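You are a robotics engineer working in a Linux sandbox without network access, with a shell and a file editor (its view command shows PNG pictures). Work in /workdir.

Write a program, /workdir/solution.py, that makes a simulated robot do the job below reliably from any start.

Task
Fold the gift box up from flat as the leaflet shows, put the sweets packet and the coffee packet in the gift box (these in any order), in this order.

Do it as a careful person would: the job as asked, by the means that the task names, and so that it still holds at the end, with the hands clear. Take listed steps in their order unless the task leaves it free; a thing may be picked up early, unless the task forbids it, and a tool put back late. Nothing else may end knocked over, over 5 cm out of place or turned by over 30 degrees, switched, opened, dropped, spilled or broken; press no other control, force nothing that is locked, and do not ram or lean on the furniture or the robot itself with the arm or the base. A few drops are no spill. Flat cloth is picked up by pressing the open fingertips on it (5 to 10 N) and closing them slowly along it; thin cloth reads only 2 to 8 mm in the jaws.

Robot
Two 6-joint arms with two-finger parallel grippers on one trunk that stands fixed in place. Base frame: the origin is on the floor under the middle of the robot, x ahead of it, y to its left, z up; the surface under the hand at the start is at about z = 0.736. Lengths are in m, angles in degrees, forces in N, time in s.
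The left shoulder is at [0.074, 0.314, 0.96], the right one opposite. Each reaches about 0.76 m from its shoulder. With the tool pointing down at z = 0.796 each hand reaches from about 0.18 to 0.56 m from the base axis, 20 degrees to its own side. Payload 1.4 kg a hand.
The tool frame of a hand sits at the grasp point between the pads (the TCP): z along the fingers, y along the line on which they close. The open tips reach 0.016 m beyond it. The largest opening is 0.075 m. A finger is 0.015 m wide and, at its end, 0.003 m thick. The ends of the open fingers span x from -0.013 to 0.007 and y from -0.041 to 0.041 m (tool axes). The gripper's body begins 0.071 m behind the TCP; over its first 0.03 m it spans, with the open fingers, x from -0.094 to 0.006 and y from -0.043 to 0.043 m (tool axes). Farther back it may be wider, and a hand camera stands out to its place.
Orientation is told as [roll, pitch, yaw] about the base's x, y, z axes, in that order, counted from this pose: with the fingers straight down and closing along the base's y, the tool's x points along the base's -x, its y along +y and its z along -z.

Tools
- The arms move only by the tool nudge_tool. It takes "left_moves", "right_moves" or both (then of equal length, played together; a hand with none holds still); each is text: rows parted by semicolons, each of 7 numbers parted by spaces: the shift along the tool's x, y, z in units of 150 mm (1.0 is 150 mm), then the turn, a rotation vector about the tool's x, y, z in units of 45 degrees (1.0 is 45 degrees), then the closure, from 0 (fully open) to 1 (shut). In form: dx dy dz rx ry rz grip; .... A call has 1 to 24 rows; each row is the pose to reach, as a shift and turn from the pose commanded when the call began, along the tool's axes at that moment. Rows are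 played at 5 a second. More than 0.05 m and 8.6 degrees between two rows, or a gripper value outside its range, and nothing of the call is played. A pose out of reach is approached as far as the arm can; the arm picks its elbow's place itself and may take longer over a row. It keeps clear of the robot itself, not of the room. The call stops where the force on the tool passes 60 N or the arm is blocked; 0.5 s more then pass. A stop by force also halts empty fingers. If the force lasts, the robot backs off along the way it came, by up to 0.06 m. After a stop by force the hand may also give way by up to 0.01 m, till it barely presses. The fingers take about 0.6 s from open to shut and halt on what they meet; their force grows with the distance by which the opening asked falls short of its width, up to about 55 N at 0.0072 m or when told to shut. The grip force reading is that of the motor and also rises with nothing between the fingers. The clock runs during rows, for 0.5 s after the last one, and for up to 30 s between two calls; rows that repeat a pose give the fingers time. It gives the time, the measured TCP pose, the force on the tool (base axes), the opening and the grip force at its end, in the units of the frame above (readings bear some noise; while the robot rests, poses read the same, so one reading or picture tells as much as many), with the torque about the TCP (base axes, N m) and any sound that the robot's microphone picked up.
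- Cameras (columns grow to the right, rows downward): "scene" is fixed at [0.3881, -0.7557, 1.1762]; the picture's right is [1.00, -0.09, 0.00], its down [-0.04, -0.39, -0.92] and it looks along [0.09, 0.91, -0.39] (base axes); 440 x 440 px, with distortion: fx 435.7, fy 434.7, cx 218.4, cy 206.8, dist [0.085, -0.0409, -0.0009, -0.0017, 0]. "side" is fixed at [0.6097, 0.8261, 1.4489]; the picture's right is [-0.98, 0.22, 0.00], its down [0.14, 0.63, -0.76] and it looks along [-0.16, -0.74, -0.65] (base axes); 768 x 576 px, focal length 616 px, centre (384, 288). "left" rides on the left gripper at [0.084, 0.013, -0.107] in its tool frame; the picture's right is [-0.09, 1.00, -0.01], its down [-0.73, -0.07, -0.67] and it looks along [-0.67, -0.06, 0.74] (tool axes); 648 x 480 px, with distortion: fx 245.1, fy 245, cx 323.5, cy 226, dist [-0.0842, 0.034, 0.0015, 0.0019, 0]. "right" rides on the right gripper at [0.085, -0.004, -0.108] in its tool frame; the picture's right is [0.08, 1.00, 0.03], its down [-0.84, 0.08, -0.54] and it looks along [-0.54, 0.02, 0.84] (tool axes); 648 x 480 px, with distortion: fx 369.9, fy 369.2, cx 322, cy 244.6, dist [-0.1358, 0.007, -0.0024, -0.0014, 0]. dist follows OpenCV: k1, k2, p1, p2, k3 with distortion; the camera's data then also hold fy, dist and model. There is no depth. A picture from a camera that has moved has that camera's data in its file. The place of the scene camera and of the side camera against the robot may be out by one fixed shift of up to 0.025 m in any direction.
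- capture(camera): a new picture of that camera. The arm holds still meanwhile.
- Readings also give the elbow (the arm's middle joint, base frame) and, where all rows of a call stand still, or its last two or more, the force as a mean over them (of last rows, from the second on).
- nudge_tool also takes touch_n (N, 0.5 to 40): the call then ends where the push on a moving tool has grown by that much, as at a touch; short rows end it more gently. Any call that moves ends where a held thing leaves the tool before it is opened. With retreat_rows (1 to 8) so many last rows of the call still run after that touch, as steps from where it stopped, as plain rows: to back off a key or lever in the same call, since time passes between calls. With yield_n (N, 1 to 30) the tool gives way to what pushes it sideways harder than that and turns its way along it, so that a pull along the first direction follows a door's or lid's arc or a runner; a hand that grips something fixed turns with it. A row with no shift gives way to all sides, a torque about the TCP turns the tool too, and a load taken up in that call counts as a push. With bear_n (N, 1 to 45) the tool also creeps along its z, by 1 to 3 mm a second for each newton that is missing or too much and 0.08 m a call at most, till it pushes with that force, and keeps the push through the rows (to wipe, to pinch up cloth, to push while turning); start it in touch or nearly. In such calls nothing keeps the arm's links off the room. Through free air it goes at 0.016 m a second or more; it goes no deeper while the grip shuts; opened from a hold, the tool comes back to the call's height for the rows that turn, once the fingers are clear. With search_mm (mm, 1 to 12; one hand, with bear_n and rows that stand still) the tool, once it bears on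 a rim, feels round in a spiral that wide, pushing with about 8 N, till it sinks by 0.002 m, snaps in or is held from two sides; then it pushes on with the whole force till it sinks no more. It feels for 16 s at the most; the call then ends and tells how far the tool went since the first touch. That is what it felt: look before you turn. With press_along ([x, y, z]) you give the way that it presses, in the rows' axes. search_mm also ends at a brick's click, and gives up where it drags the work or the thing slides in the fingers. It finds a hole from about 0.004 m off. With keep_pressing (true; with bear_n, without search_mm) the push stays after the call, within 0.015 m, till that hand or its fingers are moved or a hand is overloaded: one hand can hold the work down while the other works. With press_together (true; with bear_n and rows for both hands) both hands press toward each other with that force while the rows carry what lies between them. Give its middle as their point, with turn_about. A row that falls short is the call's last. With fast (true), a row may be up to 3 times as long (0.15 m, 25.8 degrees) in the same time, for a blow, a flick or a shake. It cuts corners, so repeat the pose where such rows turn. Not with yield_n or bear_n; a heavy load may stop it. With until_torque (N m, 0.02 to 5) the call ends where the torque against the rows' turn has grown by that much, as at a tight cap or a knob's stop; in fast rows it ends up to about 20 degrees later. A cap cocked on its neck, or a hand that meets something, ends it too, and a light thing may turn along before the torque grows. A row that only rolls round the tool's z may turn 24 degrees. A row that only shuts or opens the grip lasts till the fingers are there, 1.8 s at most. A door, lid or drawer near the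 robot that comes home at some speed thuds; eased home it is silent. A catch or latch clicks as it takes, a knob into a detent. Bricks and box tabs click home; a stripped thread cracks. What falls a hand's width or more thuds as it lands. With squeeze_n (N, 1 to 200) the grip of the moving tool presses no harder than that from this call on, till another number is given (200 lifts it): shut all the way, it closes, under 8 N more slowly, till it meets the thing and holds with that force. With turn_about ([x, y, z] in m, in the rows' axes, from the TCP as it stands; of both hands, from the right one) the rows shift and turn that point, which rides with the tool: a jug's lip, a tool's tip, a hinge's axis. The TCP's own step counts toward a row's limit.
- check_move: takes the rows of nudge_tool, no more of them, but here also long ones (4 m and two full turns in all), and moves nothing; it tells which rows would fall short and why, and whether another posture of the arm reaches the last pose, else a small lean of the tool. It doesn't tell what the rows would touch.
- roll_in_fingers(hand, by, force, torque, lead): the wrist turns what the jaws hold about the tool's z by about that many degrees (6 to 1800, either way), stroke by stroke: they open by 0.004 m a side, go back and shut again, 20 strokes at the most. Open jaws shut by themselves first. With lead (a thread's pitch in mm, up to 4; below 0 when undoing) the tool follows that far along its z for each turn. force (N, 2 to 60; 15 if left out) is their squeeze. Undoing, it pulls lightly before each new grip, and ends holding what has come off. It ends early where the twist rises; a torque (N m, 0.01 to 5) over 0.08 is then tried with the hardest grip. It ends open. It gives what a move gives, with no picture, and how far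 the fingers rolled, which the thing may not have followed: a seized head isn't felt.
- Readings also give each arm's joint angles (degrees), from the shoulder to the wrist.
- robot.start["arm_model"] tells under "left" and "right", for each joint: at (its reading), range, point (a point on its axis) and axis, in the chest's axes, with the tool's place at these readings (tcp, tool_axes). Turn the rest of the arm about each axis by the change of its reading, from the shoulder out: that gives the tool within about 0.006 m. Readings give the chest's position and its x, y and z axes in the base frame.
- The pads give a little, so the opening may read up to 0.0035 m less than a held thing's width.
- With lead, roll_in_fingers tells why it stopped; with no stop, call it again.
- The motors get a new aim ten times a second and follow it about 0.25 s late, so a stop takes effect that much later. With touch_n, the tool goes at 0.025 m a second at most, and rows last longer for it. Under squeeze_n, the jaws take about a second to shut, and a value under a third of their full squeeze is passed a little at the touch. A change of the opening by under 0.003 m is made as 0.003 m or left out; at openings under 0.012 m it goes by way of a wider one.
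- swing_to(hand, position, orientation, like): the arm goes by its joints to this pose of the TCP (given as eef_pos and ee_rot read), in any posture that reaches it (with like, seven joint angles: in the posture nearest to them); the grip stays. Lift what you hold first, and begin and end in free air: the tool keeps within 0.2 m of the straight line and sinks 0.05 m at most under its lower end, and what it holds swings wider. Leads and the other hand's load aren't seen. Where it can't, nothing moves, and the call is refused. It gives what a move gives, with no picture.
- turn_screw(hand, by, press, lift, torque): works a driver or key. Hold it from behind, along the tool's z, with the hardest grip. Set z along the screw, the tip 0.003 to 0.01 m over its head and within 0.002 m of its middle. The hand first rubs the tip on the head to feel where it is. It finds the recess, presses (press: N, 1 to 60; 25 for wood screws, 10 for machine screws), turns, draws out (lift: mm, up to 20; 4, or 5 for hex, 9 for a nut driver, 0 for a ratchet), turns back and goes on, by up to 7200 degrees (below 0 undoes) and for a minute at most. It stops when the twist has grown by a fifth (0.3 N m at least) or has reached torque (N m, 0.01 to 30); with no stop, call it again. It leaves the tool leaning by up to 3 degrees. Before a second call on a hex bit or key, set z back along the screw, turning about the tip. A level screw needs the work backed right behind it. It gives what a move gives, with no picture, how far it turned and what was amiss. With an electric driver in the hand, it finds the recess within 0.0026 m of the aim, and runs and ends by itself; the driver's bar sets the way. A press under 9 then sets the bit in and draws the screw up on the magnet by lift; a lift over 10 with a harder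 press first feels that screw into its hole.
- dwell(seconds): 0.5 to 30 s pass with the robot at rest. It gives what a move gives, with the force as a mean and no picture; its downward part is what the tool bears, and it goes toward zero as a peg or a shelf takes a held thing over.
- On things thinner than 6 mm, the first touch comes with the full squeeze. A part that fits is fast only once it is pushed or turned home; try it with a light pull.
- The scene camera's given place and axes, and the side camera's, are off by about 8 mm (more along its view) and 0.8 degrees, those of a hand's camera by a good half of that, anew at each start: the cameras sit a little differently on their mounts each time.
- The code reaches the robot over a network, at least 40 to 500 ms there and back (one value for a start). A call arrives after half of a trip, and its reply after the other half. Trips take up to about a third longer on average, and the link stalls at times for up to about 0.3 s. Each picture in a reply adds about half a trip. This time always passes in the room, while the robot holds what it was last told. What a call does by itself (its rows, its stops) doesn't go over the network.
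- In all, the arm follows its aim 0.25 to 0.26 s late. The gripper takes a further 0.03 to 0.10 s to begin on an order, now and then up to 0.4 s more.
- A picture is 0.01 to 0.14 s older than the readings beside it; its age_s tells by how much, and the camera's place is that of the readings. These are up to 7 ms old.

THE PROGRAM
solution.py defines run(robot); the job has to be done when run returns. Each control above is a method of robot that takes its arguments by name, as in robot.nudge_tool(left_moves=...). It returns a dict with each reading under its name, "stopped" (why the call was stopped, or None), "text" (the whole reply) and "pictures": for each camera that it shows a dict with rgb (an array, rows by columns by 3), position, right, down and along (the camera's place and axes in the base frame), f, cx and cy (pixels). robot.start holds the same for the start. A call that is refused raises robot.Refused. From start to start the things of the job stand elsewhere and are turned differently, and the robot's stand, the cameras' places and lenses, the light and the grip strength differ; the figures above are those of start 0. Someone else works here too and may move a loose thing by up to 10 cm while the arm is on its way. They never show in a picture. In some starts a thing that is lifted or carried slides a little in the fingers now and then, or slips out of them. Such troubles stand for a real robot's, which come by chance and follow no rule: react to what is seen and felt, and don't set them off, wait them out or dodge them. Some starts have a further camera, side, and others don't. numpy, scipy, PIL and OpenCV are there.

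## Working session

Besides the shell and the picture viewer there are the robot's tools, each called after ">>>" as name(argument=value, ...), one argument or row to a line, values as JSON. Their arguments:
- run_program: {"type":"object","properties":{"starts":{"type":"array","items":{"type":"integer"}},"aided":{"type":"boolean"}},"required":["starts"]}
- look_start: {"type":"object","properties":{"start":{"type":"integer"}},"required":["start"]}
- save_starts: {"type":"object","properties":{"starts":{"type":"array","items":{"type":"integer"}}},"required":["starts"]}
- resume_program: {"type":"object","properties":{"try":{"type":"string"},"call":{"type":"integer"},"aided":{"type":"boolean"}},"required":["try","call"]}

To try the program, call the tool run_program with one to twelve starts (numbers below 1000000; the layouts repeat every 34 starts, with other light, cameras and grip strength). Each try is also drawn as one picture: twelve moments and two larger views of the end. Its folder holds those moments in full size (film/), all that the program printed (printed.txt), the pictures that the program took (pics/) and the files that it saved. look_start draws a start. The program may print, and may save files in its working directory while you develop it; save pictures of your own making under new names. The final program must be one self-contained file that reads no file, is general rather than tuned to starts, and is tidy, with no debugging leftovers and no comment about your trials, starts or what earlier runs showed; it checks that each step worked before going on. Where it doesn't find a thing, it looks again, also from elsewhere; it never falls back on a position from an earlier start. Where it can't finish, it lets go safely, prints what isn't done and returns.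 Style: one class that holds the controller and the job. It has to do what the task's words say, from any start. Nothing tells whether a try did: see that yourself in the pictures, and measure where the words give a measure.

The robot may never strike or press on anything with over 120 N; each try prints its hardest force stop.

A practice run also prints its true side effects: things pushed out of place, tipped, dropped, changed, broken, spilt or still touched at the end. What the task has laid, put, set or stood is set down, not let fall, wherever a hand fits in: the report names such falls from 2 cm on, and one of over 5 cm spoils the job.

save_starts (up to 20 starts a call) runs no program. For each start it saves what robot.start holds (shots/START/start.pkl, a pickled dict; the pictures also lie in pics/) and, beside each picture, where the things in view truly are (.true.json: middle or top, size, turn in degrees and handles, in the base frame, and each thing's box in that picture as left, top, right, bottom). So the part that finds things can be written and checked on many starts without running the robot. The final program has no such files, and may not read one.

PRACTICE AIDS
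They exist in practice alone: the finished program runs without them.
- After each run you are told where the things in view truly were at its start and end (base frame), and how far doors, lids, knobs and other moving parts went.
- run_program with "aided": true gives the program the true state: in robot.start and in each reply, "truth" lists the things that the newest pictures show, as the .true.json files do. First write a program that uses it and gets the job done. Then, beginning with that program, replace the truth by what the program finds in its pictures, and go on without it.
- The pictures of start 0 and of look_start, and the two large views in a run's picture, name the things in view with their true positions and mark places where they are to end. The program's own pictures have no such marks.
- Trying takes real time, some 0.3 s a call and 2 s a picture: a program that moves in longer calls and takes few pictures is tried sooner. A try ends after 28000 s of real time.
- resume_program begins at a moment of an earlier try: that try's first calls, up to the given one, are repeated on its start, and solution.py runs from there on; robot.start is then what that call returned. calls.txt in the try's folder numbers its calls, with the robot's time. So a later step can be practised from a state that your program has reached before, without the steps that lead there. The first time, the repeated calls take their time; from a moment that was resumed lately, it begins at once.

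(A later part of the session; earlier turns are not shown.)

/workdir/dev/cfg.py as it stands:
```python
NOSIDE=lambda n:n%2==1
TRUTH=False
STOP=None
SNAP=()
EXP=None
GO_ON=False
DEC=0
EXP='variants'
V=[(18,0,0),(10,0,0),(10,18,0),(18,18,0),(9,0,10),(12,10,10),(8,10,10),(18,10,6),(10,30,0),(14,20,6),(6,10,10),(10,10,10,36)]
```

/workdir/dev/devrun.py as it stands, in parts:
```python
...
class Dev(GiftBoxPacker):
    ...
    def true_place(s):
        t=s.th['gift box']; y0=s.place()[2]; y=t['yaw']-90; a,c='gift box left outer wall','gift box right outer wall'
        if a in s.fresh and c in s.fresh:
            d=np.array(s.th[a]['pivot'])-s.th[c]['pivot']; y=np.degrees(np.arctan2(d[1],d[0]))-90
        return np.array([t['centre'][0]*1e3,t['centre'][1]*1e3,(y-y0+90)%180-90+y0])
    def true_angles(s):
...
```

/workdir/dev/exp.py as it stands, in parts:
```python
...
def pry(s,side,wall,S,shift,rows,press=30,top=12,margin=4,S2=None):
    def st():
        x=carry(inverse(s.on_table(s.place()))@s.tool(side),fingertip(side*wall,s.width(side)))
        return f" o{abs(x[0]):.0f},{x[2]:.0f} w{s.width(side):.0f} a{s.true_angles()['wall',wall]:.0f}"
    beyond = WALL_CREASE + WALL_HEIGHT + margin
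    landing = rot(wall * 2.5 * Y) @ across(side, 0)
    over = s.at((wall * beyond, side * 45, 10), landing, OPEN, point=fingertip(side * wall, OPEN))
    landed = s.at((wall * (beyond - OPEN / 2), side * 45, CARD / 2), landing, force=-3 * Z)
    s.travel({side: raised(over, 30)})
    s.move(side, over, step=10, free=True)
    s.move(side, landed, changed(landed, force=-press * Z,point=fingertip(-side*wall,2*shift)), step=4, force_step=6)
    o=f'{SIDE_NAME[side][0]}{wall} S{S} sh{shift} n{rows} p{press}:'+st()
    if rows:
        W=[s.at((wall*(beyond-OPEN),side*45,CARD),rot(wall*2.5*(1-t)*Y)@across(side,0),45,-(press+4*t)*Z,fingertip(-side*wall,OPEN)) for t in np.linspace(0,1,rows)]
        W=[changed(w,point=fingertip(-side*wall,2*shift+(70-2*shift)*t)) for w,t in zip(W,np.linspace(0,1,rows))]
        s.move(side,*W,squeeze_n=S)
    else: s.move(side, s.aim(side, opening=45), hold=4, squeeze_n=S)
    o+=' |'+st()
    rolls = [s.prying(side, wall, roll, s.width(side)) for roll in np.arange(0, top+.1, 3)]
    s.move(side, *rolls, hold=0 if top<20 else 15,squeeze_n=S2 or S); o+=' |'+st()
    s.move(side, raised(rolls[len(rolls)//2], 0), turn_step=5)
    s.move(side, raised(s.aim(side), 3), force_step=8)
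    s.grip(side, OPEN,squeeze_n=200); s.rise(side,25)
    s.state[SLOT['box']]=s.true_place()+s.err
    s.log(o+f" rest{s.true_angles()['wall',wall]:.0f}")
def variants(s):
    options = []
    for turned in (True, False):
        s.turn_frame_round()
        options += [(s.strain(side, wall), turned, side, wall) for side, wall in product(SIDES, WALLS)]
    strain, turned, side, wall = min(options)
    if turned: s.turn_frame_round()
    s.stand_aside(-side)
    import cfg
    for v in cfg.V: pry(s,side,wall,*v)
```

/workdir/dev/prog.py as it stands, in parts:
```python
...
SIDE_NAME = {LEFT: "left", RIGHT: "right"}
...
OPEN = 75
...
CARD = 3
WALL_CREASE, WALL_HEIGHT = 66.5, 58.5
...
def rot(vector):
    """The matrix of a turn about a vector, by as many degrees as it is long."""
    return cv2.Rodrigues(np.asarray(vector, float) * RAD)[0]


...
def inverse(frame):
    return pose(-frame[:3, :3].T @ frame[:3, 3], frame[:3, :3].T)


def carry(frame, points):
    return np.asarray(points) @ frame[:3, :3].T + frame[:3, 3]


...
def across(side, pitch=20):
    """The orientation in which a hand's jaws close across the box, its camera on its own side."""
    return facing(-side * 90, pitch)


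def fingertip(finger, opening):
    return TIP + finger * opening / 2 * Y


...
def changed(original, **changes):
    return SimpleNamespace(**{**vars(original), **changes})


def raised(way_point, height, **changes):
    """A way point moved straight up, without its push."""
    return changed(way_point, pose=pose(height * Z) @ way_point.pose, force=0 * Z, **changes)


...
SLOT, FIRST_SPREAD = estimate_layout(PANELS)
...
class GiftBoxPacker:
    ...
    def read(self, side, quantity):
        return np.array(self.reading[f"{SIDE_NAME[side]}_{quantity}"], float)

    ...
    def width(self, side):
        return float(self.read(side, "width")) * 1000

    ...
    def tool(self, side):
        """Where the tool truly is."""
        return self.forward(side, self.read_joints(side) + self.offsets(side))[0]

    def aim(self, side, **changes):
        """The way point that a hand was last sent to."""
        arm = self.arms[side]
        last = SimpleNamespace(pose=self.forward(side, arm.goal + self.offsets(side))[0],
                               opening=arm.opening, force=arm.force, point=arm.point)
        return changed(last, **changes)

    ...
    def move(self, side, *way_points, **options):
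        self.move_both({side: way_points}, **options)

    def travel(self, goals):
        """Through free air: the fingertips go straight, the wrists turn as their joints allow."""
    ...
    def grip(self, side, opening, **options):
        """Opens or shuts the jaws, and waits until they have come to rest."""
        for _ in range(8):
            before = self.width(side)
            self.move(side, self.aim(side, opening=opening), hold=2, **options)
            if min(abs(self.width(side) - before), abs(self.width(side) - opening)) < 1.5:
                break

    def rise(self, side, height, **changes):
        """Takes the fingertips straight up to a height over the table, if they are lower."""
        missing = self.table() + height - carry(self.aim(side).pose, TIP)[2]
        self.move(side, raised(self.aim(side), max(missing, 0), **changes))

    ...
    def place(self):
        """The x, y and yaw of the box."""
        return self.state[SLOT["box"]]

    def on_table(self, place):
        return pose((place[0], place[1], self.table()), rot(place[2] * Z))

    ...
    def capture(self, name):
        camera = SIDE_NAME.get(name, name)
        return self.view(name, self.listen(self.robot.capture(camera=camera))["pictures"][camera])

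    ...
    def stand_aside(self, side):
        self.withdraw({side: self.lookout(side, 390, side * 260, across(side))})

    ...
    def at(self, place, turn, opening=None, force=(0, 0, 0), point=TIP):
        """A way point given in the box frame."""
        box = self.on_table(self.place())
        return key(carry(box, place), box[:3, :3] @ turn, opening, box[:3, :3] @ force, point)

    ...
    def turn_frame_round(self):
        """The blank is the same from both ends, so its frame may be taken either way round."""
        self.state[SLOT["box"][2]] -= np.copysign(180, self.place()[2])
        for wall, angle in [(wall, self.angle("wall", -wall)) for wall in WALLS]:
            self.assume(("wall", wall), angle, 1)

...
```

>>> resume_program(
  try="066_start22",
  call=45,
  aided=true,
)

```text
start 22: the program ran to its end; ended at 262 s after 109 calls; force stops 0; side effects: none; picture: runs/067_start22/film.png
truly, at the start (base frame, m): gift box middle [0.367, -0.139, 0.747], turned -86.0 degrees; sweets packet middle [0.348, 0.305, 0.76], turned -14.0 degrees; gift box inside top [0.371, -0.139, 0.748], turned -86.0 degrees; coffee packet middle [0.245, -0.373, 0.762], turned -18.0 degrees; gift box right front ear middle [0.282, -0.28, 0.747], turned to 0.0 degrees (shut 90.0, open 0.0); gift box left front ear middle [0.263, -0.011, 0.747], turned to 0.0 degrees (shut 90.0, open 0.0); gift box right outer wall middle [0.376, -0.276, 0.747], turned to 0.0 degrees (shut 90.0, open 0.0); gift box left wall top middle [0.355, 0.031, 0.747], turned to 0.0 degrees (shut 90.0, open 0.0); gift box left inner wall middle [0.353, 0.062, 0.747], turned to 0.0 degrees (shut 90.0, open 0.0); gift box right wall top middle [0.378, -0.308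, 0.747], turned to 0.0 degrees (shut 90.0, open 0.0); gift box left outer wall middle [0.357, -0.002, 0.747], turned to 0.0 degrees (shut 90.0, open 0.0); gift box front wall middle [0.271, -0.145, 0.747], turned to 0.0 degrees (shut 90.0, open 0.0); gift box right inner wall middle [0.38, -0.34, 0.747], turned to 0.0 degrees (shut 90.0, open 0.0); gift box right back ear middle [0.47, -0.267, 0.747], turned to 0.0 degrees (shut 90.0, open 0.0); gift box left back ear middle [0.452, 0.002, 0.747], turned to 0.0 degrees (shut 90.0, open 0.0); gift box back wall middle [0.462, -0.132, 0.747], turned to 0.0 degrees (shut 90.0, open 0.0)
truly, at the end (base frame, m): gift box middle [0.369, -0.139, 0.747], turned -86.0 degrees; sweets packet middle [0.385, 0.37, 0.76], turned 2.0 degrees; gift box inside top [0.373, -0.139, 0.748], turned -86.0 degrees; coffee packet middle [0.245, -0.373, 0.762], turned -18.0 degrees; gift box back wall middle [0.464, -0.132, 0.747], turned to 0.0 degrees (shut 90.0, open 0.0); gift box right back ear middle [0.473, -0.267, 0.747], turned to 0.0 degrees (shut 90.0, open 0.0); gift box right outer wall middle [0.379, -0.276, 0.747], turned to 0.0 degrees (shut 90.0, open 0.0); gift box right wall top middle [0.381, -0.309, 0.747], turned to -0.0 degrees (shut 90.0, open 0.0); gift box right inner wall middle [0.383, -0.34, 0.747], turned to -0.0 degrees (shut 90.0, open 0.0); gift box left back ear middle [0.453, 0.002, 0.747], turned to 0.0 degrees (shut 90.0, open 0.0); gift box front wall middle [0.274, -0.146, 0.747], turned to 0.0 degrees (shut 90.0, open 0.0); gift box right front ear middle [0.285, -0.28, 0.747], turned to 0.0 degrees (shut 90.0, open 0.0); gift box left outer wall middle [0.359, -0.002, 0.747], turned to 0.1 degrees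 (shut 90.0, open 0.0); gift box left wall top middle [0.357, 0.03, 0.747], turned to -0.0 degrees (shut 90.0, open 0.0); leaflet middle [0.698, -0.27, 0.878], turned -97.0 degrees; gift box left front ear middle [0.265, -0.012, 0.747], turned to 0.0 degrees (shut 90.0, open 0.0)
truly, parts that move: gift box right front ear turns from 90 (shut) to 0 (open) degrees: 0 at the start, 0 to 0.1 on the way, 0 at the end; gift box left front ear turns from 90 (shut) to 0 (open) degrees: 0 at the start, 0 to 0 on the way, 0 at the end; gift box right outer wall turns from 90 (shut) to 0 (open) degrees: 0 at the start, 0 to 0 on the way, 0 at the end; gift box left wall top turns from 90 (shut) to 0 (open) degrees: 0 at the start, 0 to 0 on the way, -0 at the end; gift box left inner wall turns from 90 (shut) to 0 (open) degrees: 0 at the start, 0 to 0 on the way, 0 at the end; gift box right wall top turns from 90 (shut) to 0 (open) degrees: 0 at the start, 0 to 0 on the way, -0 at the end; gift box left outer wall turns from 90 (shut) to 0 (open) degrees: 0 at the start, 0 to 0.1 on the way, 0.1 at the end; gift box front wall turns from 90 (shut) to 0 (open) degrees: 0 at the start, 0 to 0 on the way, 0 at the end
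```

```bash
cd /workdir && grep -v 'left the tool' runs/067*/log.txt | cut -c1-200
```

```text
resumed 59.0 59.0
cams ['scene', 'side']
r1 S18 sh0 n0 p30: o120,-10 w75 a0 | o123,-3 w60 a0 | o112,7 w49 a0 rest0
r1 S10 sh0 n0 p30: o119,-10 w75 a0 | o124,-3 w65 a0 | o104,6 w47 a0 rest0
r1 S10 sh18 n0 p30: o121,-10 w74 a0 | o124,-3 w65 a0 | o103,5 w49 a0 rest0
r1 S18 sh18 n0 p30: o121,-10 w74 a0 | o123,-3 w60 a0 | o108,5 w45 a0 rest0
r1 S9 sh0 n10 p30: o121,-10 w74 a0 | o120,-3 w65 a2 | o102,4 w50 a0 rest0
r1 S12 sh10 n10 p30: o120,-10 w74 a0 | o120,-3 w65 a2 | o100,4 w46 a0 rest0
r1 S8 sh10 n10 p30: o121,-10 w75 a0 | o121,-3 w66 a2 | o100,4 w46 a0 rest0
r1 S18 sh10 n6 p30: o121,-10 w74 a0 | o121,-1 w61 a3 | o109,5 w45 a0 rest0
r1 S10 sh30 n0 p30: o120,-10 w74 a0 | o123,-3 w65 a0 | o115,8 w60 a0 rest0
r1 S14 sh20 n6 p30: o122,-10 w75 a0 | o120,-3 w65 a2 | o112,7 w59 a0 rest0
r1 S6 sh10 n10 p30: o121,-10 w74 a0 | o120,-2 w65 a2 | o100,4 w46 a0 rest0
r1 S10 sh10 n10 p36: o120,-11 w74 a0 | o118,-7 w65 a2 | o99,4 w45 a0 rest0
```

```bash
cd /workdir && python3 - <<'EOF'
s=open('dev/exp.py').read()
s=s.replace('''        return f" o{''','''        import cfg
        if cfg.PIC:
            s.move(side,s.aim(side),hold=1); s.robot.capture(camera=SIDE_NAME[side])
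        return f" g{s.read(side,'grasp_force'):.0f} F{s.read(side,'force').round().astype(int)} o{''')
s=s.replace('''    s.move(side, *rolls, hold=0 if top<20 else 15,squeeze_n=S2 or S); o+=' |'+st()
''','''    import cfg
    if cfg.PIC:
        for r in rolls[:4]: s.move(side,r,squeeze_n=S2 or S); o+=' |'+st()
    else: s.move(side, *rolls, hold=0 if top<20 else 15,squeeze_n=S2 or S); o+=' |'+st()
''')
open('dev/exp.py','w').write(s)
EOF
cat >> dev/cfg.py <<'EOF'
PIC=True
V=[(10,0,0),(18,0,0)]
EOF
```

```text
(no output)
```

>>> resume_program(
  try="066_start22",
  call=45,
  aided=true,
)

```text
start 22: the program ran to its end; ended at 123 s after 49 calls; force stops 0; side effects: none; picture: runs/068_start22/film.png
truly, at the start (base frame, m): gift box middle [0.367, -0.139, 0.747], turned -86.0 degrees; sweets packet middle [0.348, 0.305, 0.76], turned -14.0 degrees; gift box inside top [0.371, -0.139, 0.748], turned -86.0 degrees; coffee packet middle [0.245, -0.373, 0.762], turned -18.0 degrees; gift box right front ear middle [0.282, -0.28, 0.747], turned to 0.0 degrees (shut 90.0, open 0.0); gift box left front ear middle [0.263, -0.011, 0.747], turned to 0.0 degrees (shut 90.0, open 0.0); gift box right outer wall middle [0.376, -0.276, 0.747], turned to 0.0 degrees (shut 90.0, open 0.0); gift box left wall top middle [0.355, 0.031, 0.747], turned to 0.0 degrees (shut 90.0, open 0.0); gift box left inner wall middle [0.353, 0.062, 0.747], turned to 0.0 degrees (shut 90.0, open 0.0); gift box right wall top middle [0.378, -0.308, 0.747], turned to 0.0 degrees (shut 90.0, open 0.0); gift box left outer wall middle [0.357, -0.002, 0.747], turned to 0.0 degrees (shut 90.0, open 0.0); gift box front wall middle [0.271, -0.145, 0.747], turned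 to 0.0 degrees (shut 90.0, open 0.0); gift box right inner wall middle [0.38, -0.34, 0.747], turned to 0.0 degrees (shut 90.0, open 0.0); gift box right back ear middle [0.47, -0.267, 0.747], turned to 0.0 degrees (shut 90.0, open 0.0); gift box left back ear middle [0.452, 0.002, 0.747], turned to 0.0 degrees (shut 90.0, open 0.0); gift box back wall middle [0.462, -0.132, 0.747], turned to 0.0 degrees (shut 90.0, open 0.0)
truly, at the end (base frame, m): gift box middle [0.367, -0.139, 0.747], turned -86.0 degrees; sweets packet middle [0.385, 0.37, 0.76], turned 2.0 degrees; gift box inside top [0.371, -0.139, 0.748], turned -86.0 degrees; coffee packet middle [0.245, -0.373, 0.762], turned -18.0 degrees; gift box back wall middle [0.462, -0.132, 0.747], turned to 0.1 degrees (shut 90.0, open 0.0); gift box right back ear middle [0.47, -0.267, 0.747], turned to 0.0 degrees (shut 90.0, open 0.0); gift box right outer wall middle [0.376, -0.276, 0.747], turned to 0.1 degrees (shut 90.0, open 0.0); gift box right wall top middle [0.378, -0.308, 0.747], turned to -0.0 degrees (shut 90.0, open 0.0); gift box right inner wall middle [0.38, -0.34, 0.747], turned to -0.0 degrees (shut 90.0, open 0.0); gift box left back ear middle [0.452, 0.002, 0.747], turned to 0.0 degrees (shut 90.0, open 0.0); gift box front wall middle [0.271, -0.145, 0.747], turned to 0.0 degrees (shut 90.0, open 0.0); gift box right front ear middle [0.282, -0.28, 0.747], turned to 0.0 degrees (shut 90.0, open 0.0); gift box left outer wall middle [0.357, -0.002, 0.747], turned to 0.0 degrees (shut 90.0, open 0.0); gift box left wall top middle [0.355, 0.031, 0.747], turned to -0.0 degrees (shut 90.0, open 0.0); leaflet middle [0.698, -0.27, 0.878], turned -97.0 degrees; gift box left front ear middle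 [0.264, -0.011, 0.747], turned to 0.0 degrees (shut 90.0, open 0.0)
truly, parts that move: gift box right front ear turns from 90 (shut) to 0 (open) degrees: 0 at the start, 0 to 0 on the way, 0 at the end; gift box left front ear turns from 90 (shut) to 0 (open) degrees: 0 at the start, 0 to 0 on the way, 0 at the end; gift box right outer wall turns from 90 (shut) to 0 (open) degrees: 0 at the start, 0 to 0.1 on the way, 0.1 at the end; gift box left wall top turns from 90 (shut) to 0 (open) degrees: 0 at the start, 0 to 0 on the way, -0 at the end; gift box left inner wall turns from 90 (shut) to 0 (open) degrees: 0 at the start, 0 to 0 on the way, 0 at the end; gift box right wall top turns from 90 (shut) to 0 (open) degrees: 0 at the start, 0 to 0 on the way, -0 at the end; gift box left outer wall turns from 90 (shut) to 0 (open) degrees: 0 at the start, 0 to 0 on the way, 0 at the end; gift box front wall turns from 90 (shut) to 0 (open) degrees: 0 at the start, 0 to 0 on the way, 0 at the end
```

```bash
cd /workdir && grep -v 'left the tool' runs/068*/log.txt | cut -c1-400; cat > tmp/t.py <<'EOF'
import cv2,glob,numpy as np
T=[]
for f in sorted(glob.glob('/workdir/runs/068_start22/pics/*_right.png'))[-12:]:
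    im=cv2.imread(f)[170:300,190:470]; im=cv2.resize(im,None,fx=2.6,fy=2.6,interpolation=cv2.INTER_CUBIC); im=np.uint8(255*(im/255)**0.7); T.append(im[40:290])
cv2.imwrite('/workdir/tmp/m.png',np.hstack([np.vstack(T[:6]),np.vstack(T[6:])]))
EOF
python3 tmp/t.py
```

```text
resumed 59.0 59.0
cams ['scene', 'side']
r1 S10 sh0 n0 p30: g0 F[-8  0 26] o120,-10 w75 a0 | g9 F[ 8  3 25] o123,-3 w62 a0 | g10 F[-1  0 26] o120,-2 w62 a2 | g8 F[ 0 -2 26] o120,0 w62 a5 | g7 F[-1 -1 28] o119,4 w61 a9 | g0 F[-2 -1 28] o118,7 w44 a0 rest0
r1 S18 sh0 n0 p30: g0 F[-7 -2 23] o119,-10 w75 a0 | g15 F[ 9  2 24] o123,-3 w57 a1 | g15 F[ 0 -2 27] o120,-3 w57 a2 | g14 F[-2 -1 28] o119,0 w55 a5 | g15 F[ 0 -2 26] o119,3 w55 a8 | g0 F[-3 -3 27] o118,6 w44 a0 rest0
```

View /workdir/tmp/m.png

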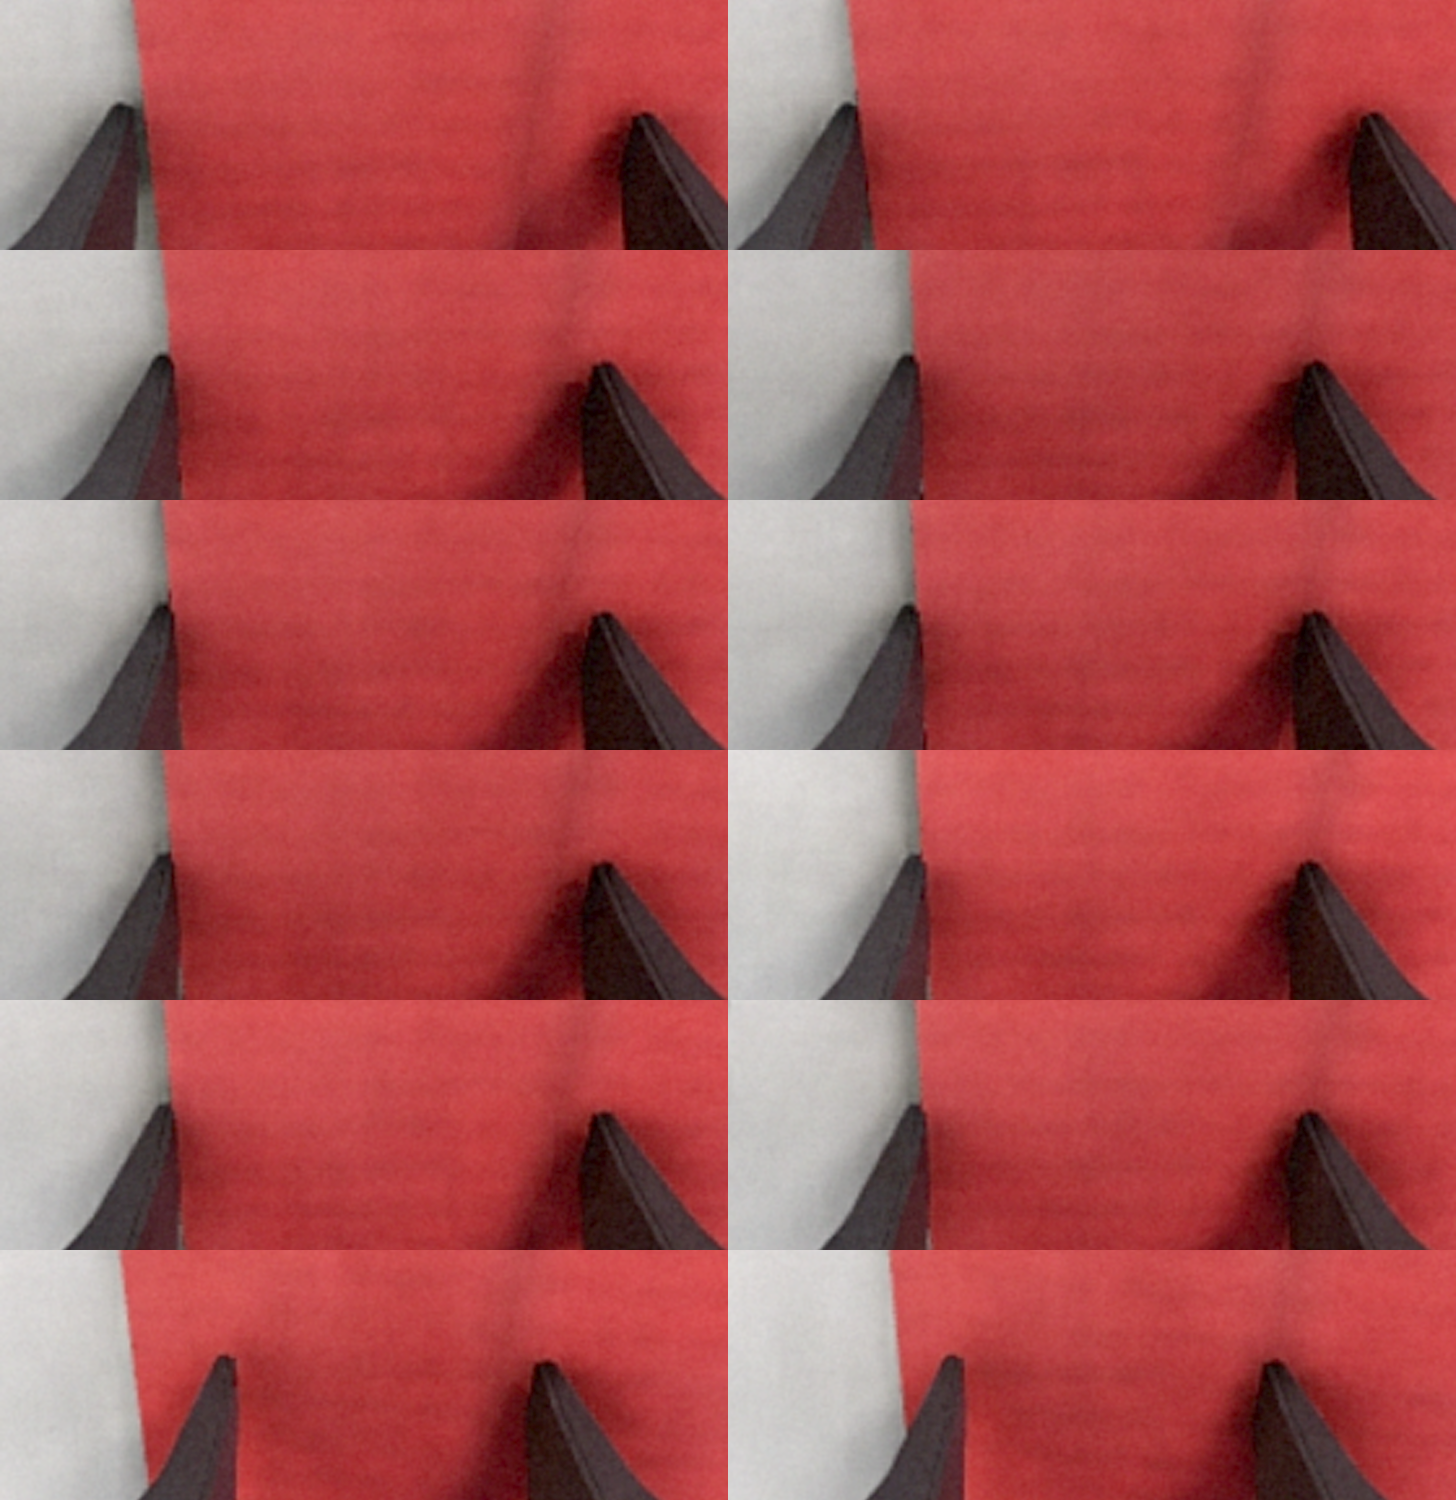

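```bash
cd /workdir && cat > tmp/t.py <<'EOF'
import cv2,glob,numpy as np
T=[]
for f in sorted(glob.glob('/workdir/runs/068_start22/pics/*_right.png'))[-12:]:
    im=cv2.imread(f)[215:255,228:268]; im=cv2.resize(im,None,fx=6,fy=6,interpolation=cv2.INTER_CUBIC); im=np.uint8(255*(im/255)**0.55); T.append(im)
cv2.imwrite('/workdir/tmp/m.png',np.vstack([np.hstack(T[:5]),np.hstack(T[6:11])]))
EOF
python3 tmp/t.py; grep -v capture runs/068_start22/calls.txt | tail -12 | cut -c1-200; grep -c 'left the tool' runs/068*/log.txt runs/067*/log.txt runs/066_start22/log.txt;  grep -B1 -A1 'left the tool' runs/068*/log.txt | cut -c1-250
```

```text
79 107.4 s nudge_tool
80 108.6 s nudge_tool
82 109.9 s nudge_tool
83 111.1 s nudge_tool
85 112.5 s nudge_tool
86 113.7 s nudge_tool
88 115.1 s nudge_tool
89 116.2 s nudge_tool
91 119.2 s nudge_tool
92 120.2 s nudge_tool
93 121.6 s nudge_tool
94 122.6 s nudge_tool
runs/068_start22/log.txt:0
runs/067_start22/log.txt:0
runs/066_start22/log.txt:0
```

View /workdir/tmp/m.png

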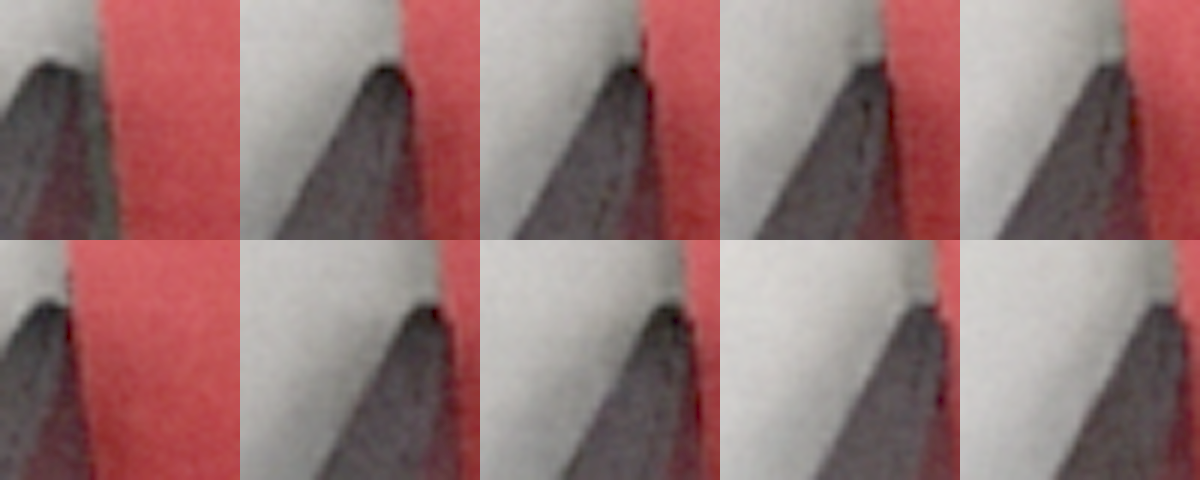

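```bash
cd /workdir && cat > dev/exp.py <<'EOF'
from prog import *
import cfg
def pry(s,side,wall,S=12,shift=0,press=30,top=15,margin=4,r0=2.5,yaw=0,pitch=0,hold=4,fx=0,p2=34,y=45,tag=''):
    def st():
        x=carry(inverse(s.on_table(s.place()))@s.tool(side),fingertip(side*wall,s.width(side)))
        return f" o{abs(x[0]):.0f},{x[2]:.0f} w{s.width(side):.0f} a{s.true_angles()['wall',wall]:.0f}"
    beyond = WALL_CREASE + WALL_HEIGHT + margin
    base=rot(yaw*Z)@across(side,pitch)
    landing = rot(wall * r0 * Y) @ base
    over = s.at((wall * beyond, side * y, 10), landing, OPEN, point=fingertip(side * wall, OPEN))
    landed = s.at((wall * (beyond - OPEN / 2), side * y, CARD / 2), landing, force=-3 * Z)
    s.travel({side: raised(over, 30)})
    s.move(side, over, step=10, free=True)
    s.move(side, landed, changed(landed, force=-press * Z+fx*X,point=fingertip(-side*wall,2*shift)), step=4, force_step=6)
    o=f'{SIDE_NAME[side][0]}{wall} {tag}:'+st()
    s.move(side, s.aim(side, opening=45), hold=hold, squeeze_n=S)
    o+=' |'+st(); w=s.width(side)
    rolls = [s.at((wall*(126-w),side*y,CARD),rot(-wall*roll*Y)@base,force=-p2*Z,point=fingertip(-side*wall,w)) for roll in np.arange(0, top+.1, 3)]
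    for i in range(0,len(rolls),2):
        s.move(side,*rolls[i:i+2]); o+=f" w{s.width(side):.0f} a{s.true_angles()['wall',wall]:.0f}"
    s.move(side, raised(rolls[len(rolls)//2], 0), turn_step=5)
    s.move(side, raised(s.aim(side), 3), force_step=8)
    s.grip(side, OPEN,squeeze_n=200); s.rise(side,25)
    s.state[SLOT['box']]=s.true_place()+s.err
    s.log(o+f" rest{s.true_angles()['wall',wall]:.0f}")
def variants(s):
    options = []
    for turned in (True, False):
        s.turn_frame_round()
        options += [(s.strain(side, wall), turned, side, wall) for side, wall in product(SIDES, WALLS)]
    strain, turned, side, wall = min(options)
    if turned: s.turn_frame_round()
    s.stand_aside(-side)
    for v in cfg.V:
        if v=='swap': side=-side; s.stand_aside(-side); continue
        pry(s,side,wall,tag=v,**eval(f'dict({v})'))
EOF
cat >> dev/cfg.py <<'EOF'
V=['','r0=6','r0=9','yaw=5','yaw=-5','pitch=8','pitch=-6','S=30','shift=-15','shift=30,r0=5','fx=5','fx=-5','press=18','swap','','S=18']
EOF
```

```text
(no output)
```

>>> resume_program(
  try="066_start22",
  call=45,
  aided=true,
)

```text
start 22: the program ran to its end; ended at 342 s after 168 calls; force stops 0; side effects: none; picture: runs/069_start22/film.png
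truly, at the start (base frame, m): gift box middle [0.367, -0.139, 0.747], turned -86.0 degrees; sweets packet middle [0.348, 0.305, 0.76], turned -14.0 degrees; gift box inside top [0.371, -0.139, 0.748], turned -86.0 degrees; coffee packet middle [0.245, -0.373, 0.762], turned -18.0 degrees; gift box right front ear middle [0.282, -0.28, 0.747], turned to 0.0 degrees (shut 90.0, open 0.0); gift box left front ear middle [0.263, -0.011, 0.747], turned to 0.0 degrees (shut 90.0, open 0.0); gift box right outer wall middle [0.376, -0.276, 0.747], turned to 0.0 degrees (shut 90.0, open 0.0); gift box left wall top middle [0.355, 0.031, 0.747], turned to 0.0 degrees (shut 90.0, open 0.0); gift box left inner wall middle [0.353, 0.062, 0.747], turned to 0.0 degrees (shut 90.0, open 0.0); gift box right wall top middle [0.378, -0.308, 0.747], turned to 0.0 degrees (shut 90.0, open 0.0); gift box left outer wall middle [0.357, -0.002, 0.747], turned to 0.0 degrees (shut 90.0, open 0.0); gift box front wall middle [0.271, -0.145, 0.747], turned to 0.0 degrees (shut 90.0, open 0.0); gift box right inner wall middle [0.38, -0.34, 0.747], turned to 0.0 degrees (shut 90.0, open 0.0); gift box right back ear middle [0.47, -0.267, 0.747], turned to 0.0 degrees (shut 90.0, open 0.0); gift box left back ear middle [0.452, 0.002, 0.747], turned to 0.0 degrees (shut 90.0, open 0.0); gift box back wall middle [0.462, -0.132, 0.747], turned to 0.0 degrees (shut 90.0, open 0.0)
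truly, at the end (base frame, m): gift box middle [0.362, -0.138, 0.747], turned -87.0 degrees; sweets packet middle [0.385, 0.37, 0.76], turned 2.0 degrees; gift box inside top [0.366, -0.138, 0.748], turned -87.0 degrees; coffee packet middle [0.245, -0.373, 0.762], turned -18.0 degrees; gift box back wall middle [0.458, -0.133, 0.747], turned to 0.0 degrees (shut 90.0, open 0.0); gift box left back ear middle [0.448, 0.002, 0.747], turned to 0.1 degrees (shut 90.0, open 0.0); gift box left outer wall middle [0.354, -0.001, 0.747], turned to 0.0 degrees (shut 90.0, open 0.0); gift box left wall top middle [0.352, 0.031, 0.747], turned to -0.0 degrees (shut 90.0, open 0.0); gift box right inner wall middle [0.374, -0.34, 0.747], turned to -0.0 degrees (shut 90.0, open 0.0); gift box right wall top middle [0.372, -0.308, 0.747], turned to -0.0 degrees (shut 90.0, open 0.0); gift box right back ear middle [0.464, -0.267, 0.747], turned to 0.0 degrees (shut 90.0, open 0.0); gift box left inner wall middle [0.35, 0.063, 0.747], turned to -0.0 degrees (shut 90.0, open 0.0); gift box right outer wall middle [0.371, -0.276, 0.747], turned to 0.0 degrees (shut 90.0, open 0.0); gift box front wall middle [0.267, -0.144, 0.747], turned to 0.0 degrees (shut 90.0, open 0.0); gift box left front ear middle [0.26, -0.01, 0.747], turned to 0.0 degrees (shut 90.0, open 0.0); gift box right front ear middle [0.276, -0.278, 0.747], turned to 0.0 degrees (shut 90.0, open 0.0)
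truly, parts that move: gift box right front ear turns from 90 (shut) to 0 (open) degrees: 0 at the start, 0 to 0 on the way, 0 at the end; gift box left front ear turns from 90 (shut) to 0 (open) degrees: 0 at the start, 0 to 0 on the way, 0 at the end; gift box right outer wall turns from 90 (shut) to 0 (open) degrees: 0 at the start, 0 to 0.2 on the way, 0 at the end; gift box left wall top turns from 90 (shut) to 0 (open) degrees: 0 at the start, 0 to 0 on the way, -0 at the end; gift box left inner wall turns from 90 (shut) to 0 (open) degrees: 0 at the start, 0 to 0 on the way, -0 at the end; gift box right wall top turns from 90 (shut) to 0 (open) degrees: 0 at the start, 0 to 0 on the way, -0 at the end; gift box left outer wall turns from 90 (shut) to 0 (open) degrees: 0 at the start, 0 to 0.1 on the way, 0 at the end; gift box front wall turns from 90 (shut) to 0 (open) degrees: 0 at the start, 0 to 0 on the way, 0 at the end
```

```bash
cd /workdir && grep -v 'left the tool' runs/069*/log.txt | cut -c1-200
```

```text
resumed 59.0 59.0
cams ['scene', 'side']
r1 : o119,-10 w75 a0 | o122,-3 w63 a0 w61 a6 w60 a12 w44 a0 rest0
r1 r0=6: o121,-10 w74 a0 | o125,-3 w51 a0 w44 a-0 w44 a-0 w44 a-0 rest0
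r1 r0=9: o122,-10 w74 a0 | o126,-3 w50 a0 w44 a-0 w44 a-0 w43 a-0 rest0
r1 yaw=5: o119,-10 w75 a-0 | o123,-3 w61 a0 w61 a5 w45 a0 w45 a0 rest0
r1 yaw=-5: o120,-10 w74 a0 | o124,-3 w63 a0 w63 a4 w47 a0 w44 a0 rest0
r1 pitch=8: o120,-9 w74 a0 | o124,-2 w62 a0 w61 a6 w61 a12 w44 a0 rest0
r1 pitch=-6: o121,-10 w75 a0 | o123,-3 w61 a0 w61 a4 w60 a11 w46 a0 rest0
r1 S=30: o120,-10 w74 a0 | o120,-2 w47 a0 w45 a0 w45 a0 w44 a0 rest0
r1 shift=-15: o120,-10 w75 a0 | o122,-3 w61 a0 w61 a5 w60 a10 w45 a0 rest0
r1 shift=30,r0=5: o122,-9 w74 a0 | o124,-3 w50 a0 w44 a0 w44 a0 w44 a0 rest0
r1 fx=5: o124,-7 w74 a0 | o124,-2 w58 a0 w57 a5 w56 a10 w44 a0 rest0
r1 fx=-5: o117,-10 w75 a0 | o120,-4 w67 a-0 w67 a5 w65 a12 w45 a0 rest0
r1 press=18: o126,-3 w74 a0 | o123,-0 w55 a1 w45 a-0 w45 a-0 w44 a-0 rest-0
l1 : o124,1 w74 a0 | o99,-3 w47 a0 w44 a0 w44 a0 w44 a0 rest-0
l1 S=18: o119,-2 w74 a0 | o93,-3 w45 a0 w45 a0 w45 a0 w44 a0 rest0
```

```bash
cd /workdir && sed -i 's/for i in range(0,len(rolls),2):/for i in range(2,len(rolls)):/; s/\*rolls\[i:i+2\])/*rolls[i*(i>2):i+1])/' dev/exp.py && cat >> dev/cfg.py <<'EOF'
V=['r0=0,S=6','r0=0','r0=-2','r0=0,S=18','r0=-1.5,S=18','r0=0,fx=-5,S=18','r0=-1,S=24,press=38,p2=42','r0=-1,S=18,press=38,p2=42,pitch=15','r0=-3.5,S=18']
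EOF
```

```text
(no output)
```

>>> resume_program(
  try="066_start22",
  call=45,
  aided=true,
)

```text
start 22: the program ran to its end; ended at 231 s after 109 calls; force stops 0; side effects: none; picture: runs/070_start22/film.png
truly, at the start (base frame, m): gift box middle [0.367, -0.139, 0.747], turned -86.0 degrees; sweets packet middle [0.348, 0.305, 0.76], turned -14.0 degrees; gift box inside top [0.371, -0.139, 0.748], turned -86.0 degrees; coffee packet middle [0.245, -0.373, 0.762], turned -18.0 degrees; gift box right front ear middle [0.282, -0.28, 0.747], turned to 0.0 degrees (shut 90.0, open 0.0); gift box left front ear middle [0.263, -0.011, 0.747], turned to 0.0 degrees (shut 90.0, open 0.0); gift box right outer wall middle [0.376, -0.276, 0.747], turned to 0.0 degrees (shut 90.0, open 0.0); gift box left wall top middle [0.355, 0.031, 0.747], turned to 0.0 degrees (shut 90.0, open 0.0); gift box left inner wall middle [0.353, 0.062, 0.747], turned to 0.0 degrees (shut 90.0, open 0.0); gift box right wall top middle [0.378, -0.308, 0.747], turned to 0.0 degrees (shut 90.0, open 0.0); gift box left outer wall middle [0.357, -0.002, 0.747], turned to 0.0 degrees (shut 90.0, open 0.0); gift box front wall middle [0.271, -0.145, 0.747], turned to 0.0 degrees (shut 90.0, open 0.0); gift box right inner wall middle [0.38, -0.34, 0.747], turned to 0.0 degrees (shut 90.0, open 0.0); gift box right back ear middle [0.47, -0.267, 0.747], turned to 0.0 degrees (shut 90.0, open 0.0); gift box left back ear middle [0.452, 0.002, 0.747], turned to 0.0 degrees (shut 90.0, open 0.0); gift box back wall middle [0.462, -0.132, 0.747], turned to 0.0 degrees (shut 90.0, open 0.0)
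truly, at the end (base frame, m): gift box middle [0.366, -0.139, 0.747], turned -86.0 degrees; sweets packet middle [0.385, 0.37, 0.76], turned 2.0 degrees; gift box inside top [0.37, -0.139, 0.748], turned -86.0 degrees; coffee packet middle [0.245, -0.373, 0.762], turned -18.0 degrees; gift box back wall middle [0.462, -0.133, 0.747], turned to 0.0 degrees (shut 90.0, open 0.0); gift box right back ear middle [0.469, -0.268, 0.747], turned to 0.4 degrees (shut 90.0, open 0.0); gift box right outer wall middle [0.376, -0.277, 0.747], turned to 0.0 degrees (shut 90.0, open 0.0); gift box right wall top middle [0.378, -0.309, 0.747], turned to -0.0 degrees (shut 90.0, open 0.0); gift box right inner wall middle [0.38, -0.341, 0.747], turned to -0.0 degrees (shut 90.0, open 0.0); gift box left back ear middle [0.452, 0.001, 0.747], turned to 0.1 degrees (shut 90.0, open 0.0); gift box front wall middle [0.271, -0.146, 0.747], turned to 0.0 degrees (shut 90.0, open 0.0); gift box right front ear middle [0.281, -0.28, 0.747], turned to 0.0 degrees (shut 90.0, open 0.0); gift box left outer wall middle [0.357, -0.002, 0.747], turned to 0.0 degrees (shut 90.0, open 0.0); gift box left wall top middle [0.355, 0.03, 0.747], turned to -0.0 degrees (shut 90.0, open 0.0); leaflet middle [0.698, -0.27, 0.878], turned -97.0 degrees; gift box left front ear middle [0.263, -0.011, 0.747], turned to 0.0 degrees (shut 90.0, open 0.0)
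truly, parts that move: gift box right front ear turns from 90 (shut) to 0 (open) degrees: 0 at the start, 0 to 0 on the way, 0 at the end; gift box left front ear turns from 90 (shut) to 0 (open) degrees: 0 at the start, 0 to 0 on the way, 0 at the end; gift box right outer wall turns from 90 (shut) to 0 (open) degrees: 0 at the start, 0 to 0 on the way, 0 at the end; gift box left wall top turns from 90 (shut) to 0 (open) degrees: 0 at the start, 0 to 0 on the way, -0 at the end; gift box left inner wall turns from 90 (shut) to 0 (open) degrees: 0 at the start, 0 to 0 on the way, -0 at the end; gift box right wall top turns from 90 (shut) to 0 (open) degrees: 0 at the start, 0 to 0 on the way, -0 at the end; gift box left outer wall turns from 90 (shut) to 0 (open) degrees: 0 at the start, 0 to 0 on the way, 0 at the end; gift box front wall turns from 90 (shut) to 0 (open) degrees: 0 at the start, 0 to 0 on the way, 0 at the end
```

```bash
cd /workdir && grep -v 'left the tool' runs/070*/log.txt | cut -c1-200
```

```text
resumed 59.0 59.0
cams ['scene', 'side']
r1 r0=0,S=6: o119,-8 w75 a0 | o123,-2 w73 a-0 w45 a1 w45 a1 w45 a1 w45 a1 rest1
r1 r0=0: o119,-8 w74 a1 | o123,-2 w73 a1 w71 a9 w69 a0 w53 a0 w46 a0 rest0
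r1 r0=-2: o123,-5 w75 a0 | o110,-0 w57 a-0 w47 a0 w44 a0 w44 a0 w44 a0 rest0
r1 r0=0,S=18: o120,-8 w75 a0 | o121,-2 w66 a1 w46 a1 w46 a1 w46 a1 w46 a1 rest1
r1 r0=-1.5,S=18: o122,-6 w75 a1 | o110,-1 w53 a-0 w46 a0 w46 a0 w45 a0 w45 a0 rest0
r1 r0=0,fx=-5,S=18: o116,-9 w74 a0 | o119,-3 w68 a0 w50 a0 w44 a0 w44 a0 w44 a0 rest0
r1 r0=-1,S=24,press=38,p2=42: o119,-8 w74 a0 | o108,-7 w54 a-0 w45 a0 w44 a0 w44 a0 w44 a0 rest0
r1 r0=-1,S=18,press=38,p2=42,pitch=15: o119,-6 w74 a0 | o110,-6 w57 a-0 w45 a0 w44 a0 w44 a0 w44 a0 rest0
r1 r0=-3.5,S=18: o123,-3 w74 a0 | o100,-1 w48 a0 w45 a-0 w45 a0 w45 a0 w44 a0 rest0
```

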